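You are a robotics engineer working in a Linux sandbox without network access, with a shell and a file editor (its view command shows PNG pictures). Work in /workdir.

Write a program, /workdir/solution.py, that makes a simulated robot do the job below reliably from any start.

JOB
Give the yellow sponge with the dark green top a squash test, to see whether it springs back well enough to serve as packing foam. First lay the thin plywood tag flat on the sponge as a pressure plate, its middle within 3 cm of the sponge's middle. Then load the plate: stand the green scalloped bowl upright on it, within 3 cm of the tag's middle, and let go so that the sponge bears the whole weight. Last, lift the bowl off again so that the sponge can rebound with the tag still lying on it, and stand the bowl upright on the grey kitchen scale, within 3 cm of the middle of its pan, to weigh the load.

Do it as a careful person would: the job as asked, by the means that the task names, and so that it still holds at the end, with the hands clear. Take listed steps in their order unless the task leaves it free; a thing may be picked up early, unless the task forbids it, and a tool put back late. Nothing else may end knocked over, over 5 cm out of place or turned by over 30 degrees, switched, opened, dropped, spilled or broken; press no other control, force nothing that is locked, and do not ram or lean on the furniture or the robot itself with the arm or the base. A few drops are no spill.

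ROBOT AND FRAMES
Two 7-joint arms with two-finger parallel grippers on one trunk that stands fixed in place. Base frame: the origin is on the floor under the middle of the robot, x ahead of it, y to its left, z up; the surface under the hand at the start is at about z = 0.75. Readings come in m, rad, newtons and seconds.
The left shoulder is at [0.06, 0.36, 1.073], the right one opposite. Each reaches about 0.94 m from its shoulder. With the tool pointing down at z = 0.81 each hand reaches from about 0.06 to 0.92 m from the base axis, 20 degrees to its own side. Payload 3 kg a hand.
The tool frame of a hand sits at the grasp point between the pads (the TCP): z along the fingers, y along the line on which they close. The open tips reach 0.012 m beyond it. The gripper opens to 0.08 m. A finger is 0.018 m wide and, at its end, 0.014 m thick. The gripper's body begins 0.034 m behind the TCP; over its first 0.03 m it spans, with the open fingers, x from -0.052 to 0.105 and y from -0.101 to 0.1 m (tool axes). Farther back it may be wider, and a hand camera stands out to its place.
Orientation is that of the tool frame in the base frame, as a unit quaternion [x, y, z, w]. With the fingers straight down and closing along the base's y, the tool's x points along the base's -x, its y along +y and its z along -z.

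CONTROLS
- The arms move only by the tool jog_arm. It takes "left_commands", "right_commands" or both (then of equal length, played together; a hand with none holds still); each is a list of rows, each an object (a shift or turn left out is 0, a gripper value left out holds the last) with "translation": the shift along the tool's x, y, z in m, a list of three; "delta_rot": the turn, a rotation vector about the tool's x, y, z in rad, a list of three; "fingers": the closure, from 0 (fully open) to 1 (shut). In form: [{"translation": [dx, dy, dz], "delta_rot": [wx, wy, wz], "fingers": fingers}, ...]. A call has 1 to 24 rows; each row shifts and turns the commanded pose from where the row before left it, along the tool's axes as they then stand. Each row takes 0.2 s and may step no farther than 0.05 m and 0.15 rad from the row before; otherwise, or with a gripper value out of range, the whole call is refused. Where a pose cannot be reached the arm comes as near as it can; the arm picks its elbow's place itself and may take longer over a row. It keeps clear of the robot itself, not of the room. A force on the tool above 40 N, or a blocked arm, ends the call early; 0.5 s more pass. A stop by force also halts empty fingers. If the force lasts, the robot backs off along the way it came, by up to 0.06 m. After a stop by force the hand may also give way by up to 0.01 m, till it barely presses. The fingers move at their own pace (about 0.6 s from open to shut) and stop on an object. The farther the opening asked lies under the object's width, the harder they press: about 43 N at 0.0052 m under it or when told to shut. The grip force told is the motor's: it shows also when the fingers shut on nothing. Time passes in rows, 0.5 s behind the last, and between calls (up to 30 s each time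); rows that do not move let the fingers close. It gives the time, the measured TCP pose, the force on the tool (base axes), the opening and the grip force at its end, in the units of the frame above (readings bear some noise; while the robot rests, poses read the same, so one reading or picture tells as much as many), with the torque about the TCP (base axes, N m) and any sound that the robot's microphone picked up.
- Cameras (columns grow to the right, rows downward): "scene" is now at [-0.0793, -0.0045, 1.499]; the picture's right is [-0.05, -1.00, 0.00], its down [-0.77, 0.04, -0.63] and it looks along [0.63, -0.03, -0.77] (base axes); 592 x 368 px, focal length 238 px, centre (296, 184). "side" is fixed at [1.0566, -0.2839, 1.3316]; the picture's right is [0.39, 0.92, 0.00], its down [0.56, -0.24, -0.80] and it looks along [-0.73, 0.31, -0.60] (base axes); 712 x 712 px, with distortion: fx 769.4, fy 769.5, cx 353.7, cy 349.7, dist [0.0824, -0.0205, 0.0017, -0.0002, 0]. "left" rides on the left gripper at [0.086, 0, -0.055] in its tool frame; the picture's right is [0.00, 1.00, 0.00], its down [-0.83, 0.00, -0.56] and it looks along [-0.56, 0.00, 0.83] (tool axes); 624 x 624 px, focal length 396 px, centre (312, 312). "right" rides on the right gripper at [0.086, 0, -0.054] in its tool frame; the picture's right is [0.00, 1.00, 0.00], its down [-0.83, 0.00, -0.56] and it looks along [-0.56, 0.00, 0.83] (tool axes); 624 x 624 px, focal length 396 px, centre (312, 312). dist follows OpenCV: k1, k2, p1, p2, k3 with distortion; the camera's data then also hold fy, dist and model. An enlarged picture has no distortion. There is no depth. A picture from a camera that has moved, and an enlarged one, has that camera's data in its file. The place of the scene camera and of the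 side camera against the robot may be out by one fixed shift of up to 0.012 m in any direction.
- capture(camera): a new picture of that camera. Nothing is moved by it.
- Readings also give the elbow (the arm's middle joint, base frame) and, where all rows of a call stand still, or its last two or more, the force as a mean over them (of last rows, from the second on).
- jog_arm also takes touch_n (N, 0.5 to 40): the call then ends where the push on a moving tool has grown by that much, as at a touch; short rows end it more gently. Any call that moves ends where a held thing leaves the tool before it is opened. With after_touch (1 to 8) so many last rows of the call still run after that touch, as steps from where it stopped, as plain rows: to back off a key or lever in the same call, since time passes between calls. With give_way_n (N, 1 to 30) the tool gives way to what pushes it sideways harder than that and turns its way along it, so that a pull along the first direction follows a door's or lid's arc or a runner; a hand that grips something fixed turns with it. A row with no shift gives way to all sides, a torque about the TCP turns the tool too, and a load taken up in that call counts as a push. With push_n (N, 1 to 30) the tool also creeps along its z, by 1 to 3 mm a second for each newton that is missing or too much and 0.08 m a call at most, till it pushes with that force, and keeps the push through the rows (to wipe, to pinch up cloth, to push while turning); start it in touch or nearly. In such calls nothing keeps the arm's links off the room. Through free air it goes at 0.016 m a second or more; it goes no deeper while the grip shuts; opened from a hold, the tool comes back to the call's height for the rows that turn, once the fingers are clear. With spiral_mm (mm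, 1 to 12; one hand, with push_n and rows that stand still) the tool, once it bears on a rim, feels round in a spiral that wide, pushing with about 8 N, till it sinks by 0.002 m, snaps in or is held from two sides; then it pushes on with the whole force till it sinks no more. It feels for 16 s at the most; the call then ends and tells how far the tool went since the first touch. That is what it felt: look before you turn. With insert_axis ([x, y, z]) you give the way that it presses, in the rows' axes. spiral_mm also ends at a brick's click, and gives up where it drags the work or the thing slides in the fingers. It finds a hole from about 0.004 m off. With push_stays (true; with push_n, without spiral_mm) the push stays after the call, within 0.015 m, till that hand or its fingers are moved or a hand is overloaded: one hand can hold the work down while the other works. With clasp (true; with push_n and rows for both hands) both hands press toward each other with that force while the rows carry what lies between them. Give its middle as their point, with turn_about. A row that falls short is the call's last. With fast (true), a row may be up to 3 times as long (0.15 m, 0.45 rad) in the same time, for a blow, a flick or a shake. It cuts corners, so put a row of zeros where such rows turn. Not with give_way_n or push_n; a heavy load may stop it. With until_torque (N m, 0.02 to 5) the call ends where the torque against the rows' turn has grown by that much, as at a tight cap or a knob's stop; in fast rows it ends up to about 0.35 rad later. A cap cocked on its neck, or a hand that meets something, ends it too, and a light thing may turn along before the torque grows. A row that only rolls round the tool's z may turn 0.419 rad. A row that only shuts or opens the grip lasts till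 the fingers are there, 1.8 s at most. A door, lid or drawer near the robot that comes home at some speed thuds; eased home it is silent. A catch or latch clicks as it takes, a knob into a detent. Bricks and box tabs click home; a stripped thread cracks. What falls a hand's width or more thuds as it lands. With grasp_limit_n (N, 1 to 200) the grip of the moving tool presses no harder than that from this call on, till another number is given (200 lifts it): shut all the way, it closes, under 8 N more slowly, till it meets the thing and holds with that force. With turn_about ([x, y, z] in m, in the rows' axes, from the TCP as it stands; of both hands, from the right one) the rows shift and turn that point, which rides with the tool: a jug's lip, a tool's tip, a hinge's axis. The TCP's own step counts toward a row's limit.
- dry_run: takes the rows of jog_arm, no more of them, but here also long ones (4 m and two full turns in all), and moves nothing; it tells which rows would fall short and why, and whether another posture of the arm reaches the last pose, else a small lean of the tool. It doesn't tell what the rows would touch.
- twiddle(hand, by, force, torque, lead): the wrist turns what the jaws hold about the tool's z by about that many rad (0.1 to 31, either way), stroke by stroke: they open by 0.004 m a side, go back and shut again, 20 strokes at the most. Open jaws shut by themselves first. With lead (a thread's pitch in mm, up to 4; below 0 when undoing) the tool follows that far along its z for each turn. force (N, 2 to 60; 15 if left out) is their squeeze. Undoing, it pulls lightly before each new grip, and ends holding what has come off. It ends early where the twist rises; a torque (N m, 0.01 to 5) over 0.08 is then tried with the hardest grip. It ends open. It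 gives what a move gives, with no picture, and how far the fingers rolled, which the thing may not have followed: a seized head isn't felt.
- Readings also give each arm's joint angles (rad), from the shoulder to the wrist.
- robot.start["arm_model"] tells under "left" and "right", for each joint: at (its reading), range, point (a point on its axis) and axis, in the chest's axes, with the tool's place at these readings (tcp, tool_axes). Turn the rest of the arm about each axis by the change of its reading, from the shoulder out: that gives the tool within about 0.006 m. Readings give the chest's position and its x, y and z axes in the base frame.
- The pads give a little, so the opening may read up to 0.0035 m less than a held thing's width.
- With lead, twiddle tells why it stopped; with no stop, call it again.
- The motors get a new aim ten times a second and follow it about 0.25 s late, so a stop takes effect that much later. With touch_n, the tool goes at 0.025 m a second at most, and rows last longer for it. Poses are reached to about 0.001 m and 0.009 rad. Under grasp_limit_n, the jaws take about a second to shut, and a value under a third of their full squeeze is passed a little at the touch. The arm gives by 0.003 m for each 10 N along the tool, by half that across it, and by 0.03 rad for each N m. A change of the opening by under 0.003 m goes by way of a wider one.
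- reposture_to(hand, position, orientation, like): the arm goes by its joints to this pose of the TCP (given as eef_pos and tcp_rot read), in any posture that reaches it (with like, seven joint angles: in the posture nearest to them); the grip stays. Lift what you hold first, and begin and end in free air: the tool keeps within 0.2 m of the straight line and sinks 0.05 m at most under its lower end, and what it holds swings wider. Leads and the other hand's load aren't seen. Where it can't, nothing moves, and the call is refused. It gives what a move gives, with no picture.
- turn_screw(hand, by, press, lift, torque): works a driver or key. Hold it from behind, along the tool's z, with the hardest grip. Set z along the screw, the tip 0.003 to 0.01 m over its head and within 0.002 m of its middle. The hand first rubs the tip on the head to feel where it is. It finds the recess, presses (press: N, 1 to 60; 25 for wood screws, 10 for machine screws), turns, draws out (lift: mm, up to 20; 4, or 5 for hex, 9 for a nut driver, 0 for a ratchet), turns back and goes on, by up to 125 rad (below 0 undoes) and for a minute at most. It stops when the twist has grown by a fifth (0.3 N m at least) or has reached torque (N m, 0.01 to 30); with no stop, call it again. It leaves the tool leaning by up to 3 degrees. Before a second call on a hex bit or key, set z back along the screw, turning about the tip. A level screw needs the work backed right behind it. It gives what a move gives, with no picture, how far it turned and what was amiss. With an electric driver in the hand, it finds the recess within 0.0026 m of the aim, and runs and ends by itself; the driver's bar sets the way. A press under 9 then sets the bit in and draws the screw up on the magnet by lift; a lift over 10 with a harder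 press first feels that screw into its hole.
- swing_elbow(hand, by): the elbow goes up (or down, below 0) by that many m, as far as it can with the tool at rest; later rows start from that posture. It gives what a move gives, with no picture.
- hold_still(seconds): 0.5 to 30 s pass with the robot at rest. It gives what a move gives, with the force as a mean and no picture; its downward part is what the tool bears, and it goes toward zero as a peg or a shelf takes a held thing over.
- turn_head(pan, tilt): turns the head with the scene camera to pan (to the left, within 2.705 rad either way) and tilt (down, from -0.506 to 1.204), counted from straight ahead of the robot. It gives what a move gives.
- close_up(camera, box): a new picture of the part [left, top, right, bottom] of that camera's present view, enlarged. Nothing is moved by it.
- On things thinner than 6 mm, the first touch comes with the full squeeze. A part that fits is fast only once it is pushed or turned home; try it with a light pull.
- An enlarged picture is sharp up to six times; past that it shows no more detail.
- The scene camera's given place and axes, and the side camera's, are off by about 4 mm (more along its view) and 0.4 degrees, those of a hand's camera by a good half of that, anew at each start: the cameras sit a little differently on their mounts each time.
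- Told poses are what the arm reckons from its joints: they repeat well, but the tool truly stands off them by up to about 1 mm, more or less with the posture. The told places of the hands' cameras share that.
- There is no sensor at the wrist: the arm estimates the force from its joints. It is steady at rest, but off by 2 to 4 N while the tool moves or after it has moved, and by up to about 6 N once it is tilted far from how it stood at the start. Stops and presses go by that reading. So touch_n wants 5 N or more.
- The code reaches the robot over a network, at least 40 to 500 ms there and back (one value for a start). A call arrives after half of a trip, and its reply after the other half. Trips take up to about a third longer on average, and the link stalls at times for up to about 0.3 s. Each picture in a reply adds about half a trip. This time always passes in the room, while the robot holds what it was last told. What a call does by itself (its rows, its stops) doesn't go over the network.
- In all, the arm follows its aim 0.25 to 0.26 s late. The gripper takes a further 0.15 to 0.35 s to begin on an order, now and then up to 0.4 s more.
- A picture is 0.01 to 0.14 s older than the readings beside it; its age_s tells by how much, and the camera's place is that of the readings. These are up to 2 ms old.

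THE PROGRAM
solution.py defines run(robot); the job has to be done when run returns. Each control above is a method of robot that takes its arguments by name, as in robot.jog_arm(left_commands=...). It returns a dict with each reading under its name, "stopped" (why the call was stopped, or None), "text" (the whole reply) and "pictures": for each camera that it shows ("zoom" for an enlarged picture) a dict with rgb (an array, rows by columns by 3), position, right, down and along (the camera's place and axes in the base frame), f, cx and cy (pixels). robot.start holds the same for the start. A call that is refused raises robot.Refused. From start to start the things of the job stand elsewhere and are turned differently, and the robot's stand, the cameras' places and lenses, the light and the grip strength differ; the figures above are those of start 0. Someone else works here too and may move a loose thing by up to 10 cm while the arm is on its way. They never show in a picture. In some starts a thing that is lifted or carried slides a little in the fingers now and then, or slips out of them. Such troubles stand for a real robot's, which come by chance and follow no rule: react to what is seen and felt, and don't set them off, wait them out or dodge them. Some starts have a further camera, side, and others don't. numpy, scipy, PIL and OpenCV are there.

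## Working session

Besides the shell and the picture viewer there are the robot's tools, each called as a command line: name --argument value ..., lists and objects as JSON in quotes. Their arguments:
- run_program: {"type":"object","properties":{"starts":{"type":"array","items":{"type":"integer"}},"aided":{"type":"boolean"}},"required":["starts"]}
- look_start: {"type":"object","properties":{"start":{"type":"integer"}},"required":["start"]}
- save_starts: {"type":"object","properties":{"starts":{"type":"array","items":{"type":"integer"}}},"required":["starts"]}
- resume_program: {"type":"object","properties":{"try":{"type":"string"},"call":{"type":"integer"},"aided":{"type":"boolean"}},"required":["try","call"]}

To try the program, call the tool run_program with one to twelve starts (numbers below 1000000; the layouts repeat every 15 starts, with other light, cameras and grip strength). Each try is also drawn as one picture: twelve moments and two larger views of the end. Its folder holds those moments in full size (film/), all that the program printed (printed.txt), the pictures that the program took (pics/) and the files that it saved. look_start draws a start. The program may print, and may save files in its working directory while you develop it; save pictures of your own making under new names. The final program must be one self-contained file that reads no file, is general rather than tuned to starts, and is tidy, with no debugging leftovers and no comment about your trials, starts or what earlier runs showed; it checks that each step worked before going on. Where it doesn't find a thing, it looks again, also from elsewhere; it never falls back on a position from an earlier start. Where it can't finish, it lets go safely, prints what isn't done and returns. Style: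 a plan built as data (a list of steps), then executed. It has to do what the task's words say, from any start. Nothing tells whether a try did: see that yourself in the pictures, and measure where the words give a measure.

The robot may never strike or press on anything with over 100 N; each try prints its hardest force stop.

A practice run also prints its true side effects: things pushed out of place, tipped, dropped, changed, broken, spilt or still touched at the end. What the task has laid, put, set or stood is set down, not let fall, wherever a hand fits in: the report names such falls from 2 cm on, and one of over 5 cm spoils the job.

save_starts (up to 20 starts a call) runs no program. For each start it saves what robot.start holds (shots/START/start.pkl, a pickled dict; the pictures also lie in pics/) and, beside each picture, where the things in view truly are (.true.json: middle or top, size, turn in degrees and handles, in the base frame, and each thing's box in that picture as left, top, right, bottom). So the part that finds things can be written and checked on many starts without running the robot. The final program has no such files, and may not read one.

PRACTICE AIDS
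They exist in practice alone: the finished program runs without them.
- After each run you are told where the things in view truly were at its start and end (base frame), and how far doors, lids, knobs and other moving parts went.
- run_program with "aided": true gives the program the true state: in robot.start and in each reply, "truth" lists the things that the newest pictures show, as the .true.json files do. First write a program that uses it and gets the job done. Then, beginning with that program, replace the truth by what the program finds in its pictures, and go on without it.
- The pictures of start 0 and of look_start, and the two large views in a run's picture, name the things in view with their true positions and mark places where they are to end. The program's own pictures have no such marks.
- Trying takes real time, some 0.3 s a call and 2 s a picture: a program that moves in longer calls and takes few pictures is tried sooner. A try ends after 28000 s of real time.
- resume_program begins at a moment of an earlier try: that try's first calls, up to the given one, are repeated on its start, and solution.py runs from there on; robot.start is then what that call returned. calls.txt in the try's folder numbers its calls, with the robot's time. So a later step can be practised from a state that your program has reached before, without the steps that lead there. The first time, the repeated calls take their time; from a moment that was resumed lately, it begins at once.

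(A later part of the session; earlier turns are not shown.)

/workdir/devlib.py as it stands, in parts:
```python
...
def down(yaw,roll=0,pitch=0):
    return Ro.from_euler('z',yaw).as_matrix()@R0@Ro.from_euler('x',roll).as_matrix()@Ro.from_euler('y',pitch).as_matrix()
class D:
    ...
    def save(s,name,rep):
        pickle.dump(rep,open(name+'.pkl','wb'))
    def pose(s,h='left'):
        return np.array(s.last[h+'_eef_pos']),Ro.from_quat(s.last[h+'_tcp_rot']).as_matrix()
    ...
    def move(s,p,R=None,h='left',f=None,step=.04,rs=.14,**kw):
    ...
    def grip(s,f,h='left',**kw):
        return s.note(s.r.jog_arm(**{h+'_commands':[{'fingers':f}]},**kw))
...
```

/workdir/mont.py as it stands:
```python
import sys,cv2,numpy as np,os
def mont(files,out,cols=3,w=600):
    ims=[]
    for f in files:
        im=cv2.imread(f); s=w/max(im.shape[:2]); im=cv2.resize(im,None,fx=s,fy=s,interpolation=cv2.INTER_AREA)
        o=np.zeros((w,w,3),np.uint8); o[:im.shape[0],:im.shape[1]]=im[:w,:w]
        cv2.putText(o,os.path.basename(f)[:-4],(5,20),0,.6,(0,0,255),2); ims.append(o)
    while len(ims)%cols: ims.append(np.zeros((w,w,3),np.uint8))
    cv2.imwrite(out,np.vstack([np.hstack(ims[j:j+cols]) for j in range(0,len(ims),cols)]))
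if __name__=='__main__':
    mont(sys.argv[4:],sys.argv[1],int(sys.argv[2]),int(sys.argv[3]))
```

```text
truly, parts that move: glue remover spray trigger turns from 0 (shut) to 20 (open) degrees: -0 at the start, -0 to -0 on the way, -0 at the end; kitchen scale tare button slides from 0 (shut) to 2 (open) mm: -0 at the start, -0 to -0 on the way, -0 at the end; jewellery box lid turns from 0 (shut) to 100 (open) degrees: -0 at the start, -0 to -0 on the way, -0 at the end; toggles drawer slides from 0 (shut) to 110 (open) mm: 0 at the start, 0 to 0 on the way, 0 at the end; steel hoops drawer slides from 0 (shut) to 110 (open) mm: 0 at the start, 0 to 0 on the way, 0 at the end; wood beads drawer slides from 0 (shut) to 110 (open) mm: 0 at the start, 0 to 0 on the way, 0 at the end; star charms drawer slides from 0 (shut) to 110 (open) mm: 0 at the start, 0 to 0 on the way, 0 at the end; brass wire drawer slides from 0 (shut) to 110 (open) mm: 0 at the start, 0 to 0 on the way, 0 at the end
[126, 117, 466, 270]
high t 8.1 [0.5212 0.0299 1.1198] z [-0.344  0.005 -0.939] y [-0.003  1.     0.007] F [0.4, 2.5, 0.2] T [-0.37, 0.05, 0.18] gap 0.08 0.0 stop None []
high t 11.6 [ 0.4999 -0.05    1.0802] z [ 0.001 -0.007 -1.   ] y [ 1.    -0.003  0.001] F [-0.8, 1.4, 0.3] T [-0.15, -0.05, 0.25] gap 0.08 0.1 stop None []
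scale t 14.3 [ 0.5977 -0.0992  0.9501] z [-0.097 -0.181 -0.979] y [ 0.467  0.86  -0.205] F [-0.4, 0.7, -0.8] T [-0.23, 0.05, 0.06] gap 0.08 0.0 stop None []

start 10: the program ran to its end; ended at 19 s after 11 calls; force stops 0; side effects: none; picture: runs/005_start10/film.png
truly, at the start (base frame, m): plywood gift tag middle [0.488, 0.076, 0.751], turned 90.0 degrees; sponge middle [0.466, -0.088, 0.766]; green scalloped bowl middle [0.665, 0.195, 0.775], turned 119.0 degrees; kitchen scale pan top [0.668, -0.1, 0.768], turned -90.0 degrees; glue remover spray trigger middle [0.394, -0.28, 0.93], turned to -0.0 degrees (shut 0.0, open 20.0); measuring jug middle [0.7, -0.34, 0.822], turned -70.0 degrees; toggles drawer middle [0.439, -0.399, 0.884], slid to 0.0 (shut 0.0, open 0.11); glue remover spray middle [0.42, -0.265, 0.862], turned 30.0 degrees; wood beads drawer middle [0.439, -0.399, 0.828], slid to 0.0 (shut 0.0, open 0.11); kitchen scale tare button middle [0.564, -0.155, 0.769], slid to -0.0 (shut 0.0, open 0.002); steel hoops drawer middle [0.439, -0.506, 0.884], slid to 0.0 (shut 0.0, open 0.11); pink bead strand middle [0.623, 0.382, 0.759]; repairs drawer middle [0.439, -0.399, 0.772], slid to 0.0 (shut 0.0, open 0.11); kitchen scale middle [0.65, -0.1, 0.759], turned -90.0 degrees; brass wire drawer middle [0.439, -0.506, 0.828], slid to 0.0 (shut 0.0, open 0.11); beaded wire bangle middle [0.48, 0.29, 0.753], turned 90.0 degrees
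truly, at the end (base frame, m): plywood gift tag middle [0.488, 0.076, 0.751], turned 90.0 degrees; sponge middle [0.466, -0.088, 0.766]; green scalloped bowl middle [0.665, 0.195, 0.775], turned 119.0 degrees; kitchen scale pan top [0.668, -0.1, 0.768], turned -90.0 degrees; kitchen scale middle [0.65, -0.1, 0.759], turned -90.0 degrees; kitchen scale tare button middle [0.564, -0.155, 0.769], slid to -0.0 (shut 0.0, open 0.002); steel hoops drawer middle [0.439, -0.506, 0.884], slid to 0.0 (shut 0.0, open 0.11); peach bead strand middle [0.806, -0.052, 0.759]; peach bead strand middle [0.808, -0.041, 0.757]; peach bead strand middle [0.813, -0.035, 0.757]; green bead strand middle [0.796, -0.132, 0.758]; toggles drawer middle [0.439, -0.399, 0.884], slid to 0.0 (shut 0.0, open 0.11); peach bead strand middle [0.822, -0.03, 0.757]; gold heart bead middle [0.806, 0.05, 0.756], turned -70.0 degrees; green bead strand middle [0.807, -0.149, 0.756]; gold heart bead middle [0.805, 0.062, 0.756], turned -100.0 degrees
truly, parts that move: glue remover spray trigger turns from 0 (shut) to 20 (open) degrees: -0 at the start, -0 to -0 on the way, -0 at the end; toggles drawer slides from 0 (shut) to 110 (open) mm: 0 at the start, 0 to 0 on the way, 0 at the end; wood beads drawer slides from 0 (shut) to 110 (open) mm: 0 at the start, 0 to 0 on the way, 0 at the end; kitchen scale tare button slides from 0 (shut) to 2 (open) mm: -0 at the start, -0 to -0 on the way, -0 at the end; steel hoops drawer slides from 0 (shut) to 110 (open) mm: 0 at the start, 0 to 0 on the way, 0 at the end; repairs drawer slides from 0 (shut) to 110 (open) mm: 0 at the start, 0 to 0 on the way, 0 at the end; brass wire drawer slides from 0 (shut) to 110 (open) mm: 0 at the start, 0 to 0 on the way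, 0 at the end; tags drawer slides from 0 (shut) to 110 (open) mm: 0 at the start, 0 to 0 on the way, 0 at the end
[166, 133, 426, 250]
high t 10.2 [0.5193 0.032  1.1211] z [-0.343  0.    -0.939] y [0. 1. 0.] F [0.9, 0.6, 0.4] T [-0.07, 0.19, 0.06] gap 0.0799 0.0 stop None []
high t 15.0 [ 0.4999 -0.0513  1.0795] z [-0.003  0.    -1.   ] y [ 1.    -0.006 -0.003] F [0.9, 1.4, 0.7] T [-0.14, 0.21, -0.11] gap 0.0799 0.1 stop None []
scale t 18.1 [ 0.6479 -0.0501  0.9494] z [-0.104 -0.183 -0.978] y [ 0.463  0.861 -0.21 ] F [-0.5, 0.9, 0.9] T [0.13, 0.22, -0.08] gap 0.0799 0.0 stop None []

start 11: the program ran to its end; ended at 14 s after 11 calls; force stops 0; side effects: none; picture: runs/005_start11/film.png
truly, at the start (base frame, m): plywood gift tag middle [0.336, 0.13, 0.751], turned 90.0 degrees; sponge middle [0.381, -0.14, 0.766]; green scalloped bowl middle [0.573, 0.135, 0.775], turned -78.0 degrees; kitchen scale pan top [0.618, -0.15, 0.768], turned -90.0 degrees; measuring jug middle [0.65, -0.39, 0.822], turned -70.0 degrees; glue remover spray trigger middle [0.343, -0.33, 0.93], turned to -0.0 degrees (shut 0.0, open 20.0); glue remover spray middle [0.37, -0.315, 0.862], turned 30.0 degrees; kitchen scale tare button middle [0.514, -0.205, 0.769], slid to -0.0 (shut 0.0, open 0.002); toggles drawer middle [0.389, -0.449, 0.884], slid to 0.0 (shut 0.0, open 0.11); kitchen scale middle [0.6, -0.15, 0.759], turned -90.0 degrees; wood beads drawer middle [0.389, -0.449, 0.828], slid to 0.0 (shut 0.0, open 0.11); beaded wire bangle middle [0.43, 0.24, 0.753], turned 90.0 degrees; green bead strand middle [0.746, -0.183, 0.758]; green bead strand middle [0.757, -0.199, 0.756]; pink bead strand middle [0.573, 0.332, 0.759]; repairs drawer middle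 [0.389, -0.449, 0.772], slid to 0.0 (shut 0.0, open 0.11)
truly, at the end (base frame, m): plywood gift tag middle [0.336, 0.13, 0.751], turned 90.0 degrees; sponge middle [0.381, -0.14, 0.766]; green scalloped bowl middle [0.573, 0.135, 0.775], turned -78.0 degrees; kitchen scale pan top [0.618, -0.15, 0.768], turned -90.0 degrees; kitchen scale middle [0.6, -0.15, 0.759], turned -90.0 degrees; kitchen scale tare button middle [0.514, -0.205, 0.769], slid to -0.0 (shut 0.0, open 0.002); peach bead strand middle [0.756, -0.102, 0.759]; peach bead strand middle [0.758, -0.092, 0.757]; toggles drawer middle [0.389, -0.449, 0.884], slid to 0.0 (shut 0.0, open 0.11); peach bead strand middle [0.763, -0.085, 0.757]; green bead strand middle [0.746, -0.183, 0.758]; peach bead strand middle [0.772, -0.081, 0.757]; steel hoops drawer middle [0.389, -0.556, 0.884], slid to 0.0 (shut 0.0, open 0.11); gold heart bead middle [0.756, -0.001, 0.756], turned -70.0 degrees; green bead strand middle [0.757, -0.199, 0.756]; glue remover spray trigger middle [0.343, -0.33, 0.93], turned to -0.0 degrees (shut 0.0, open 20.0)
truly, parts that move: glue remover spray trigger turns from 0 (shut) to 20 (open) degrees: -0 at the start, -0 to -0 on the way, -0 at the end; kitchen scale tare button slides from 0 (shut) to 2 (open) mm: -0 at the start, -0 to -0 on the way, -0 at the end; toggles drawer slides from 0 (shut) to 110 (open) mm: 0 at the start, 0 to 0 on the way, 0 at the end; wood beads drawer slides from 0 (shut) to 110 (open) mm: 0 at the start, 0 to 0 on the way, 0 at the end; repairs drawer slides from 0 (shut) to 110 (open) mm: 0 at the start, 0 to 0 on the way, 0 at the end; jewellery box lid turns from 0 (shut) to 100 (open) degrees: -0 at the start, -0 to -0 on the way, -0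 at the end; steel hoops drawer slides from 0 (shut) to 110 (open) mm: 0 at the start, 0 to 0 on the way, 0 at the end; star charms drawer slides from 0 (shut) to 110 (open) mm: 0 at the start, 0 to 0 on the way, 0 at the end
[149, 126, 443, 258]
high t 7.7 [0.5189 0.0293 1.1199] z [-0.343  0.006 -0.939] y [0.001 1.    0.006] F [-3.8, 0.8, -2.1] T [-0.23, -0.21, 0.01] gap 0.08 0.1 stop None []
high t 11.0 [ 0.5012 -0.049   1.0798] z [-0.    -0.006 -1.   ] y [ 1.    -0.006  0.   ] F [-0.1, -1.3, -0.5] T [0.18, -0.13, 0.04] gap 0.08 0.0 stop None []
scale t 13.5 [ 0.5981 -0.1005  0.9503] z [-0.101 -0.182 -0.978] y [ 0.458  0.864 -0.208] F [0.9, -2.9, 0.7] T [0.23, 0.08, 0.05] gap 0.08 0.0 stop None []
```

```bash
cd /workdir; cat > rect_view.py <<'E'
import pickle,numpy as np,cv2,sys
from PIL import Image
def proj(p,P):
    d=np.array(P)-p['position']; z=d@p['along']
    return np.stack([p['cx']+p['f']*(d@p['right'])/z,p['cy']+p['f']*(d@p['down'])/z],-1)
def rect(p,z=0.75,res=.002):
    X,Y=np.meshgrid(np.arange(.85,.2,-res),np.arange(.45,-.45,-res),indexing='ij')
    uv=proj(p,np.stack([X,Y,X*0+z],-1)).astype(np.float32)
    return cv2.remap(p['rgb'],uv[...,0],uv[...,1],cv2.INTER_LINEAR)
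if __name__=='__main__':
  ims=[]
  for i in [1,3,5,6,8,10]:
    for n in ['zoom','high']:
        r=pickle.load(open(f'runs/005_start{i}/{n}.pkl','rb'))
        ims.append(rect(list(r['pictures'].values())[0]))
  Image.fromarray(np.vstack([np.hstack(ims[j:j+4]) for j in range(0,len(ims),4)])).save('v/m.png')
E
python3 rect_view.py; python3 mont.py v/m2.png 6 300 $(for i in 0 1 2 3 4 5 6 7 8 9 10 11; do ls runs/005_start$i/pics/*left.png | tail -1; done)
```

```text
(no output)
```

View /workdir/v/m.png

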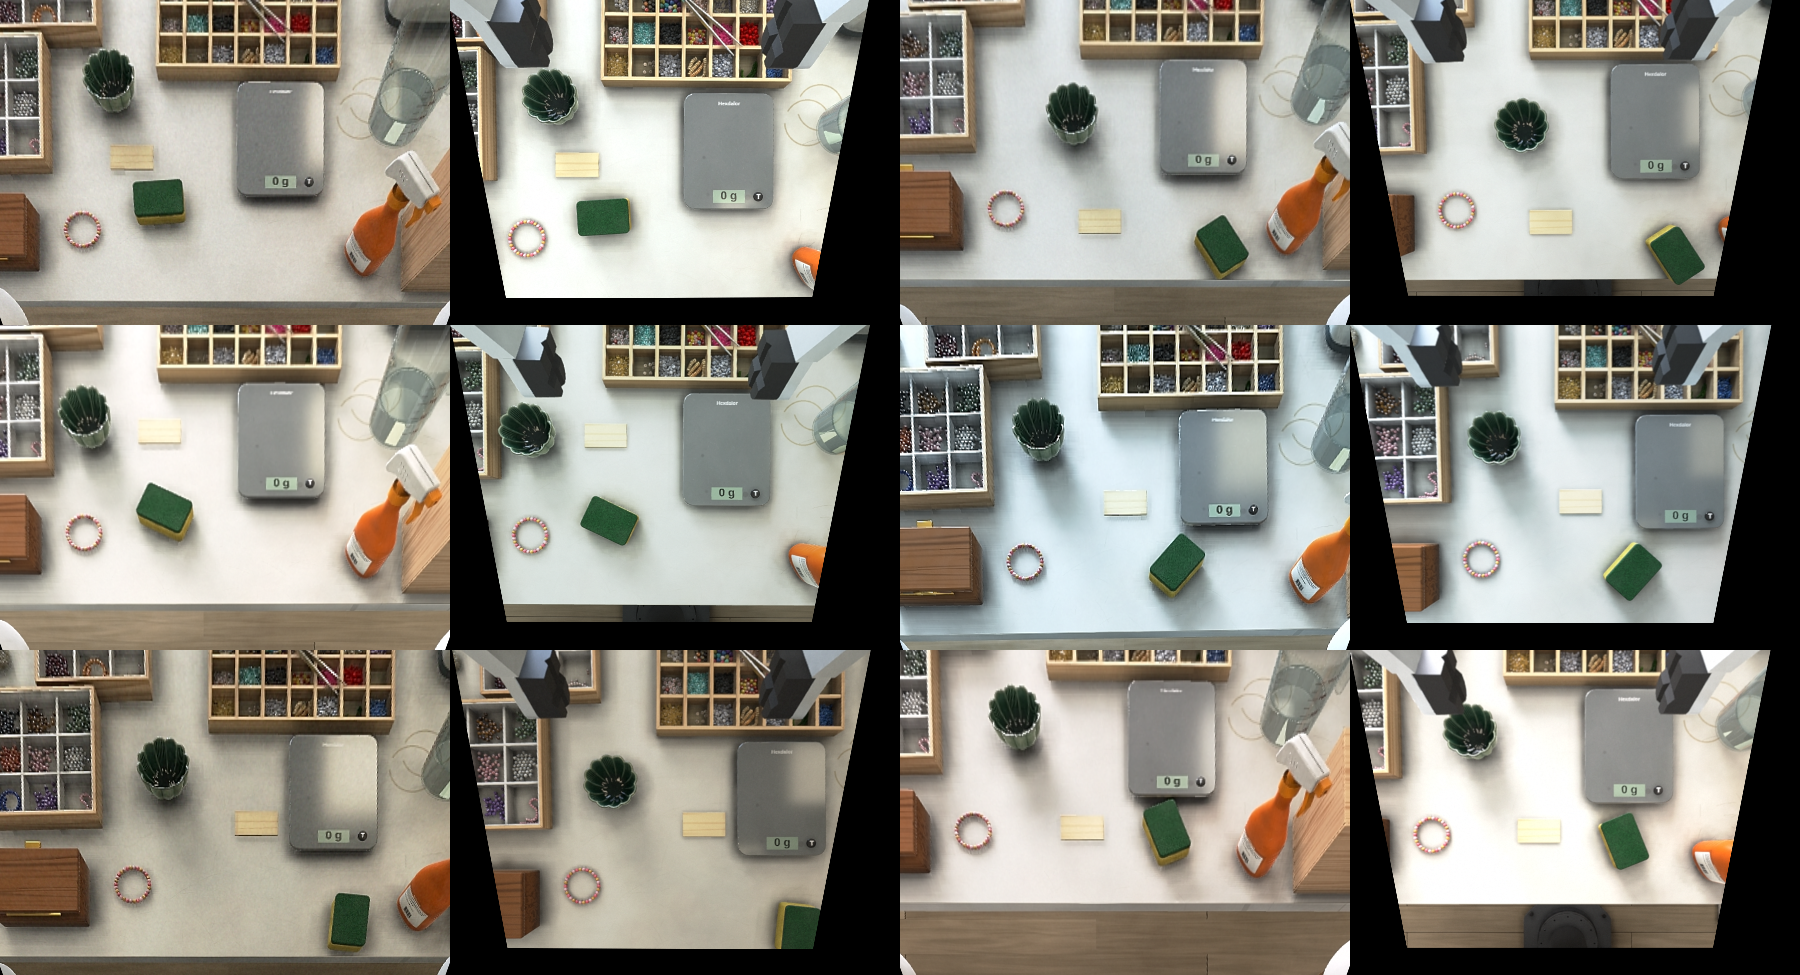

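View /workdir/v/m2.png

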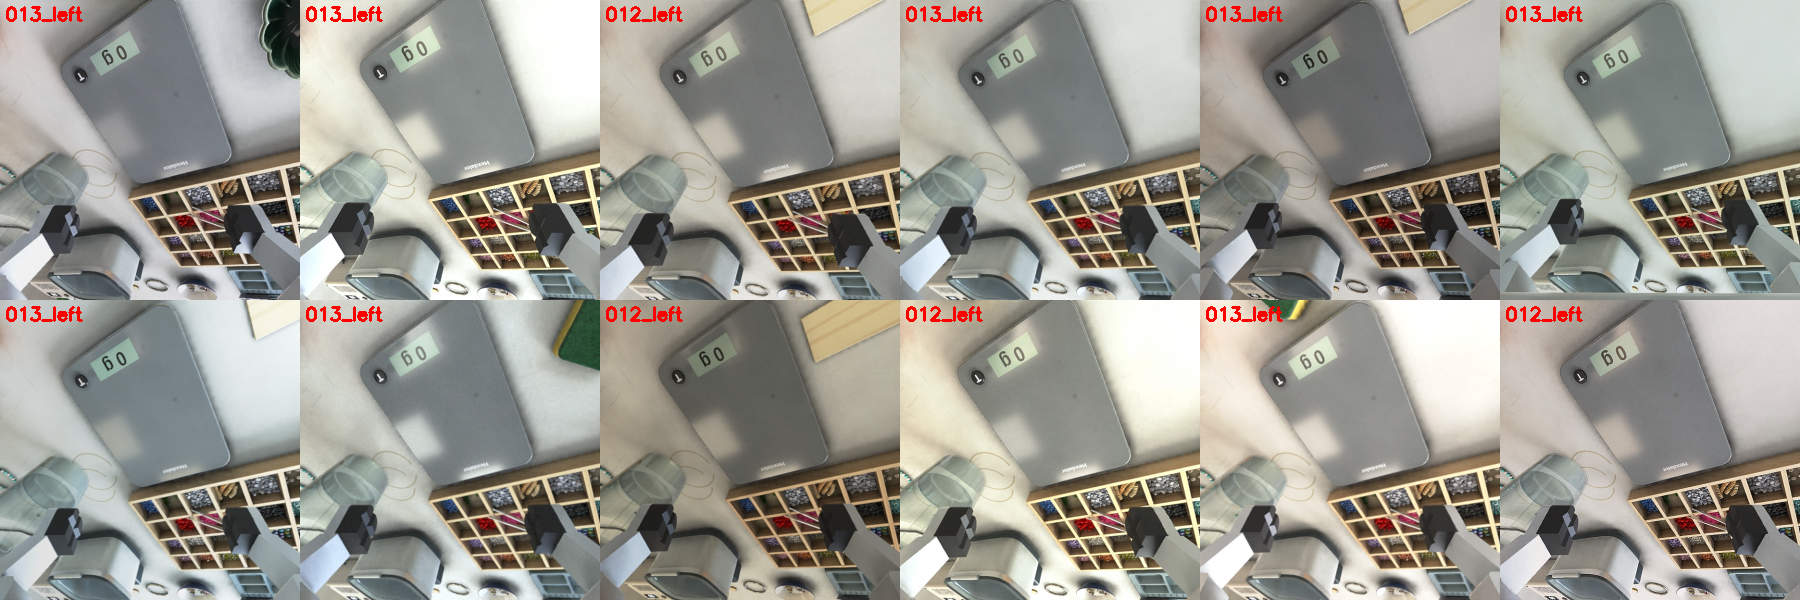

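```bash
cd /workdir; cat > solution.py <<'E'
import sys; sys.path.insert(0,'/workdir')
import os, numpy as np
from devlib import *
class L(D):
    f=None
    def note(s,rep,tag=''):
        D.note(s,rep)
        if L.f is None: L.f=open('log.txt','w')
        p,R=s.pose()
        o=f"{getattr(s,'lab',''):10s} t={s.last['time_s']:6.1f} p={p.round(3)} gap={s.last['left_finger_gap']:.4f} Fz={s.last['left_wrist_force'][2]} "
        for n in ['plywood gift tag','green scalloped bowl','sponge']:
            t=s.T.get(n)
            if t:
                c=np.array(t['centre']); o+=f"| {n[-4:]} {c} {t.get('yaw','')} {t.get('tilt','')} "
                if np.linalg.norm(c-p)<0.075 and s.last['left_gripper_force']>5: o+=f"rel{((c-p)@R*1000).round(0)} "
        o+=str(rep.get('stopped') or '')[:100]+str(rep.get('sound',''))
        for k in rep:
            if 'sound' in k or 'heard' in k: o+=f' {k}:{rep[k]}'
        if rep.get('stopped') and 'as much as was asked' not in rep['stopped']: o+='\n'+rep['stopped']+str([k for k in rep if not k.startswith(('left','right'))])
        L.f.write(o+'\n'); L.f.flush()
        return rep
def run(robot):
    L.f=None
    d=L(robot)
    T=lambda n: np.array(d.T[n].get('centre',d.T[n].get('top')))
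    TAG,BOWL='plywood gift tag','green scalloped bowl'
    k=[0]
    def cap(n):
        k[0]+=1; d.lab=n; d.cap('left',f'{k[0]:02d}_{n}')
    d.move([0.45,-0.48,1.13],down(0),h='right',step=0.045)
    d.cap('scene')
    R=down(-np.pi/2)
    for attempt in range(3):
        d.lab='totag'
        for _ in range(3):
            t=T(TAG); d.move([t[0],t[1],0.9],R,f=0); cap('tag_above')
            t=T(TAG); d.move([t[0],t[1],0.80],R); cap('tag_pre')
            if np.linalg.norm(T(TAG)-t)<0.005: break
        d.move([t[0],t[1],0.770],R); d.move([t[0],t[1],0.757],R,step=0.002,touch_n=6)
        d.grip(1.0,grasp_limit_n=20); p,_=d.pose()
        d.lab='lift'; d.move([p[0],p[1],0.79],R,step=0.01); d.move([p[0],p[1],0.85],R,step=0.02); cap('tag_held')
        if d.last['left_finger_gap']<0.04: continue
        s=T('sponge'); d.lab='carry'
        d.move((d.pose()[0]+[s[0],s[1],0.85])/2,R,step=0.025);d.move([s[0],s[1],0.88],R,step=0.025); cap('tag_over')
        if d.last['left_finger_gap']<0.04: continue
        s=T('sponge'); d.move([s[0],s[1],0.81],R,step=0.025); cap('tag_over2')
        if d.last['left_finger_gap']<0.04: continue
        s=T('sponge'); d.move([s[0],s[1],0.790],R,step=0.0015,touch_n=5)
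        d.grip(0.15); d.move([s[0],s[1],0.93],R,step=0.02); cap('tag_laid')
        break
    yaw=-0.5; R=down(yaw,0.21); o=np.array([-np.sin(yaw),np.cos(yaw),0])*0.0445+R[:,2]*0.007+[0,0,0.025]
    for leg,dest,zz in [(1,TAG,0.7855),(2,'kitchen scale pan',0.768)]:
      for attempt in range(3):
        d.lab='tobowl'
        for _ in range(3):
            b=T(BOWL); d.move(b+o-R[:,2]*0.13,R,f=0.55); cap('bowl_above')
            b=T(BOWL); d.move(b+o-R[:,2]*0.045,R); cap('bowl_pre')
            if np.linalg.norm(T(BOWL)-b)<0.005: break
        d.move(b+o,R,step=0.012,touch_n=8); d.grip(1.0,grasp_limit_n=200); cap('bowl_grip')
        d.lab='lift'; d.move(b+o+[0,0,0.02],R,step=0.01); p=b+o; p[2]=0.80+0.025+o[2]; d.move(p if leg==1 else p+[0,0,0.02],R,step=0.02); cap('bowl_held')
        if d.last['left_finger_gap']<0.002: continue
        s=T(dest); s[2]=0.84; d.lab='carry'; d.move((d.pose()[0]+s+o)/2,R,step=0.025); d.move(s+o+[0,0,0.03],R,step=0.025); cap('bowl_over')
        if d.last['left_finger_gap']<0.002: continue
        s=T(dest); s[2]=zz+0.025; d.move(s+o+[0,0,0.015],R,step=0.02); cap('bowl_over2')
        if d.last['left_finger_gap']<0.002: continue
        d.move(s+o-[0,0,0.008],R,step=0.0015,touch_n=5); d.grip(0.6); d.move(d.pose()[0]-R[:,2]*0.13,R,step=0.02); cap('bowl_stood')
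        d.note(robot.hold_still(seconds=2))
        break
E
```

```text
(no output)
```

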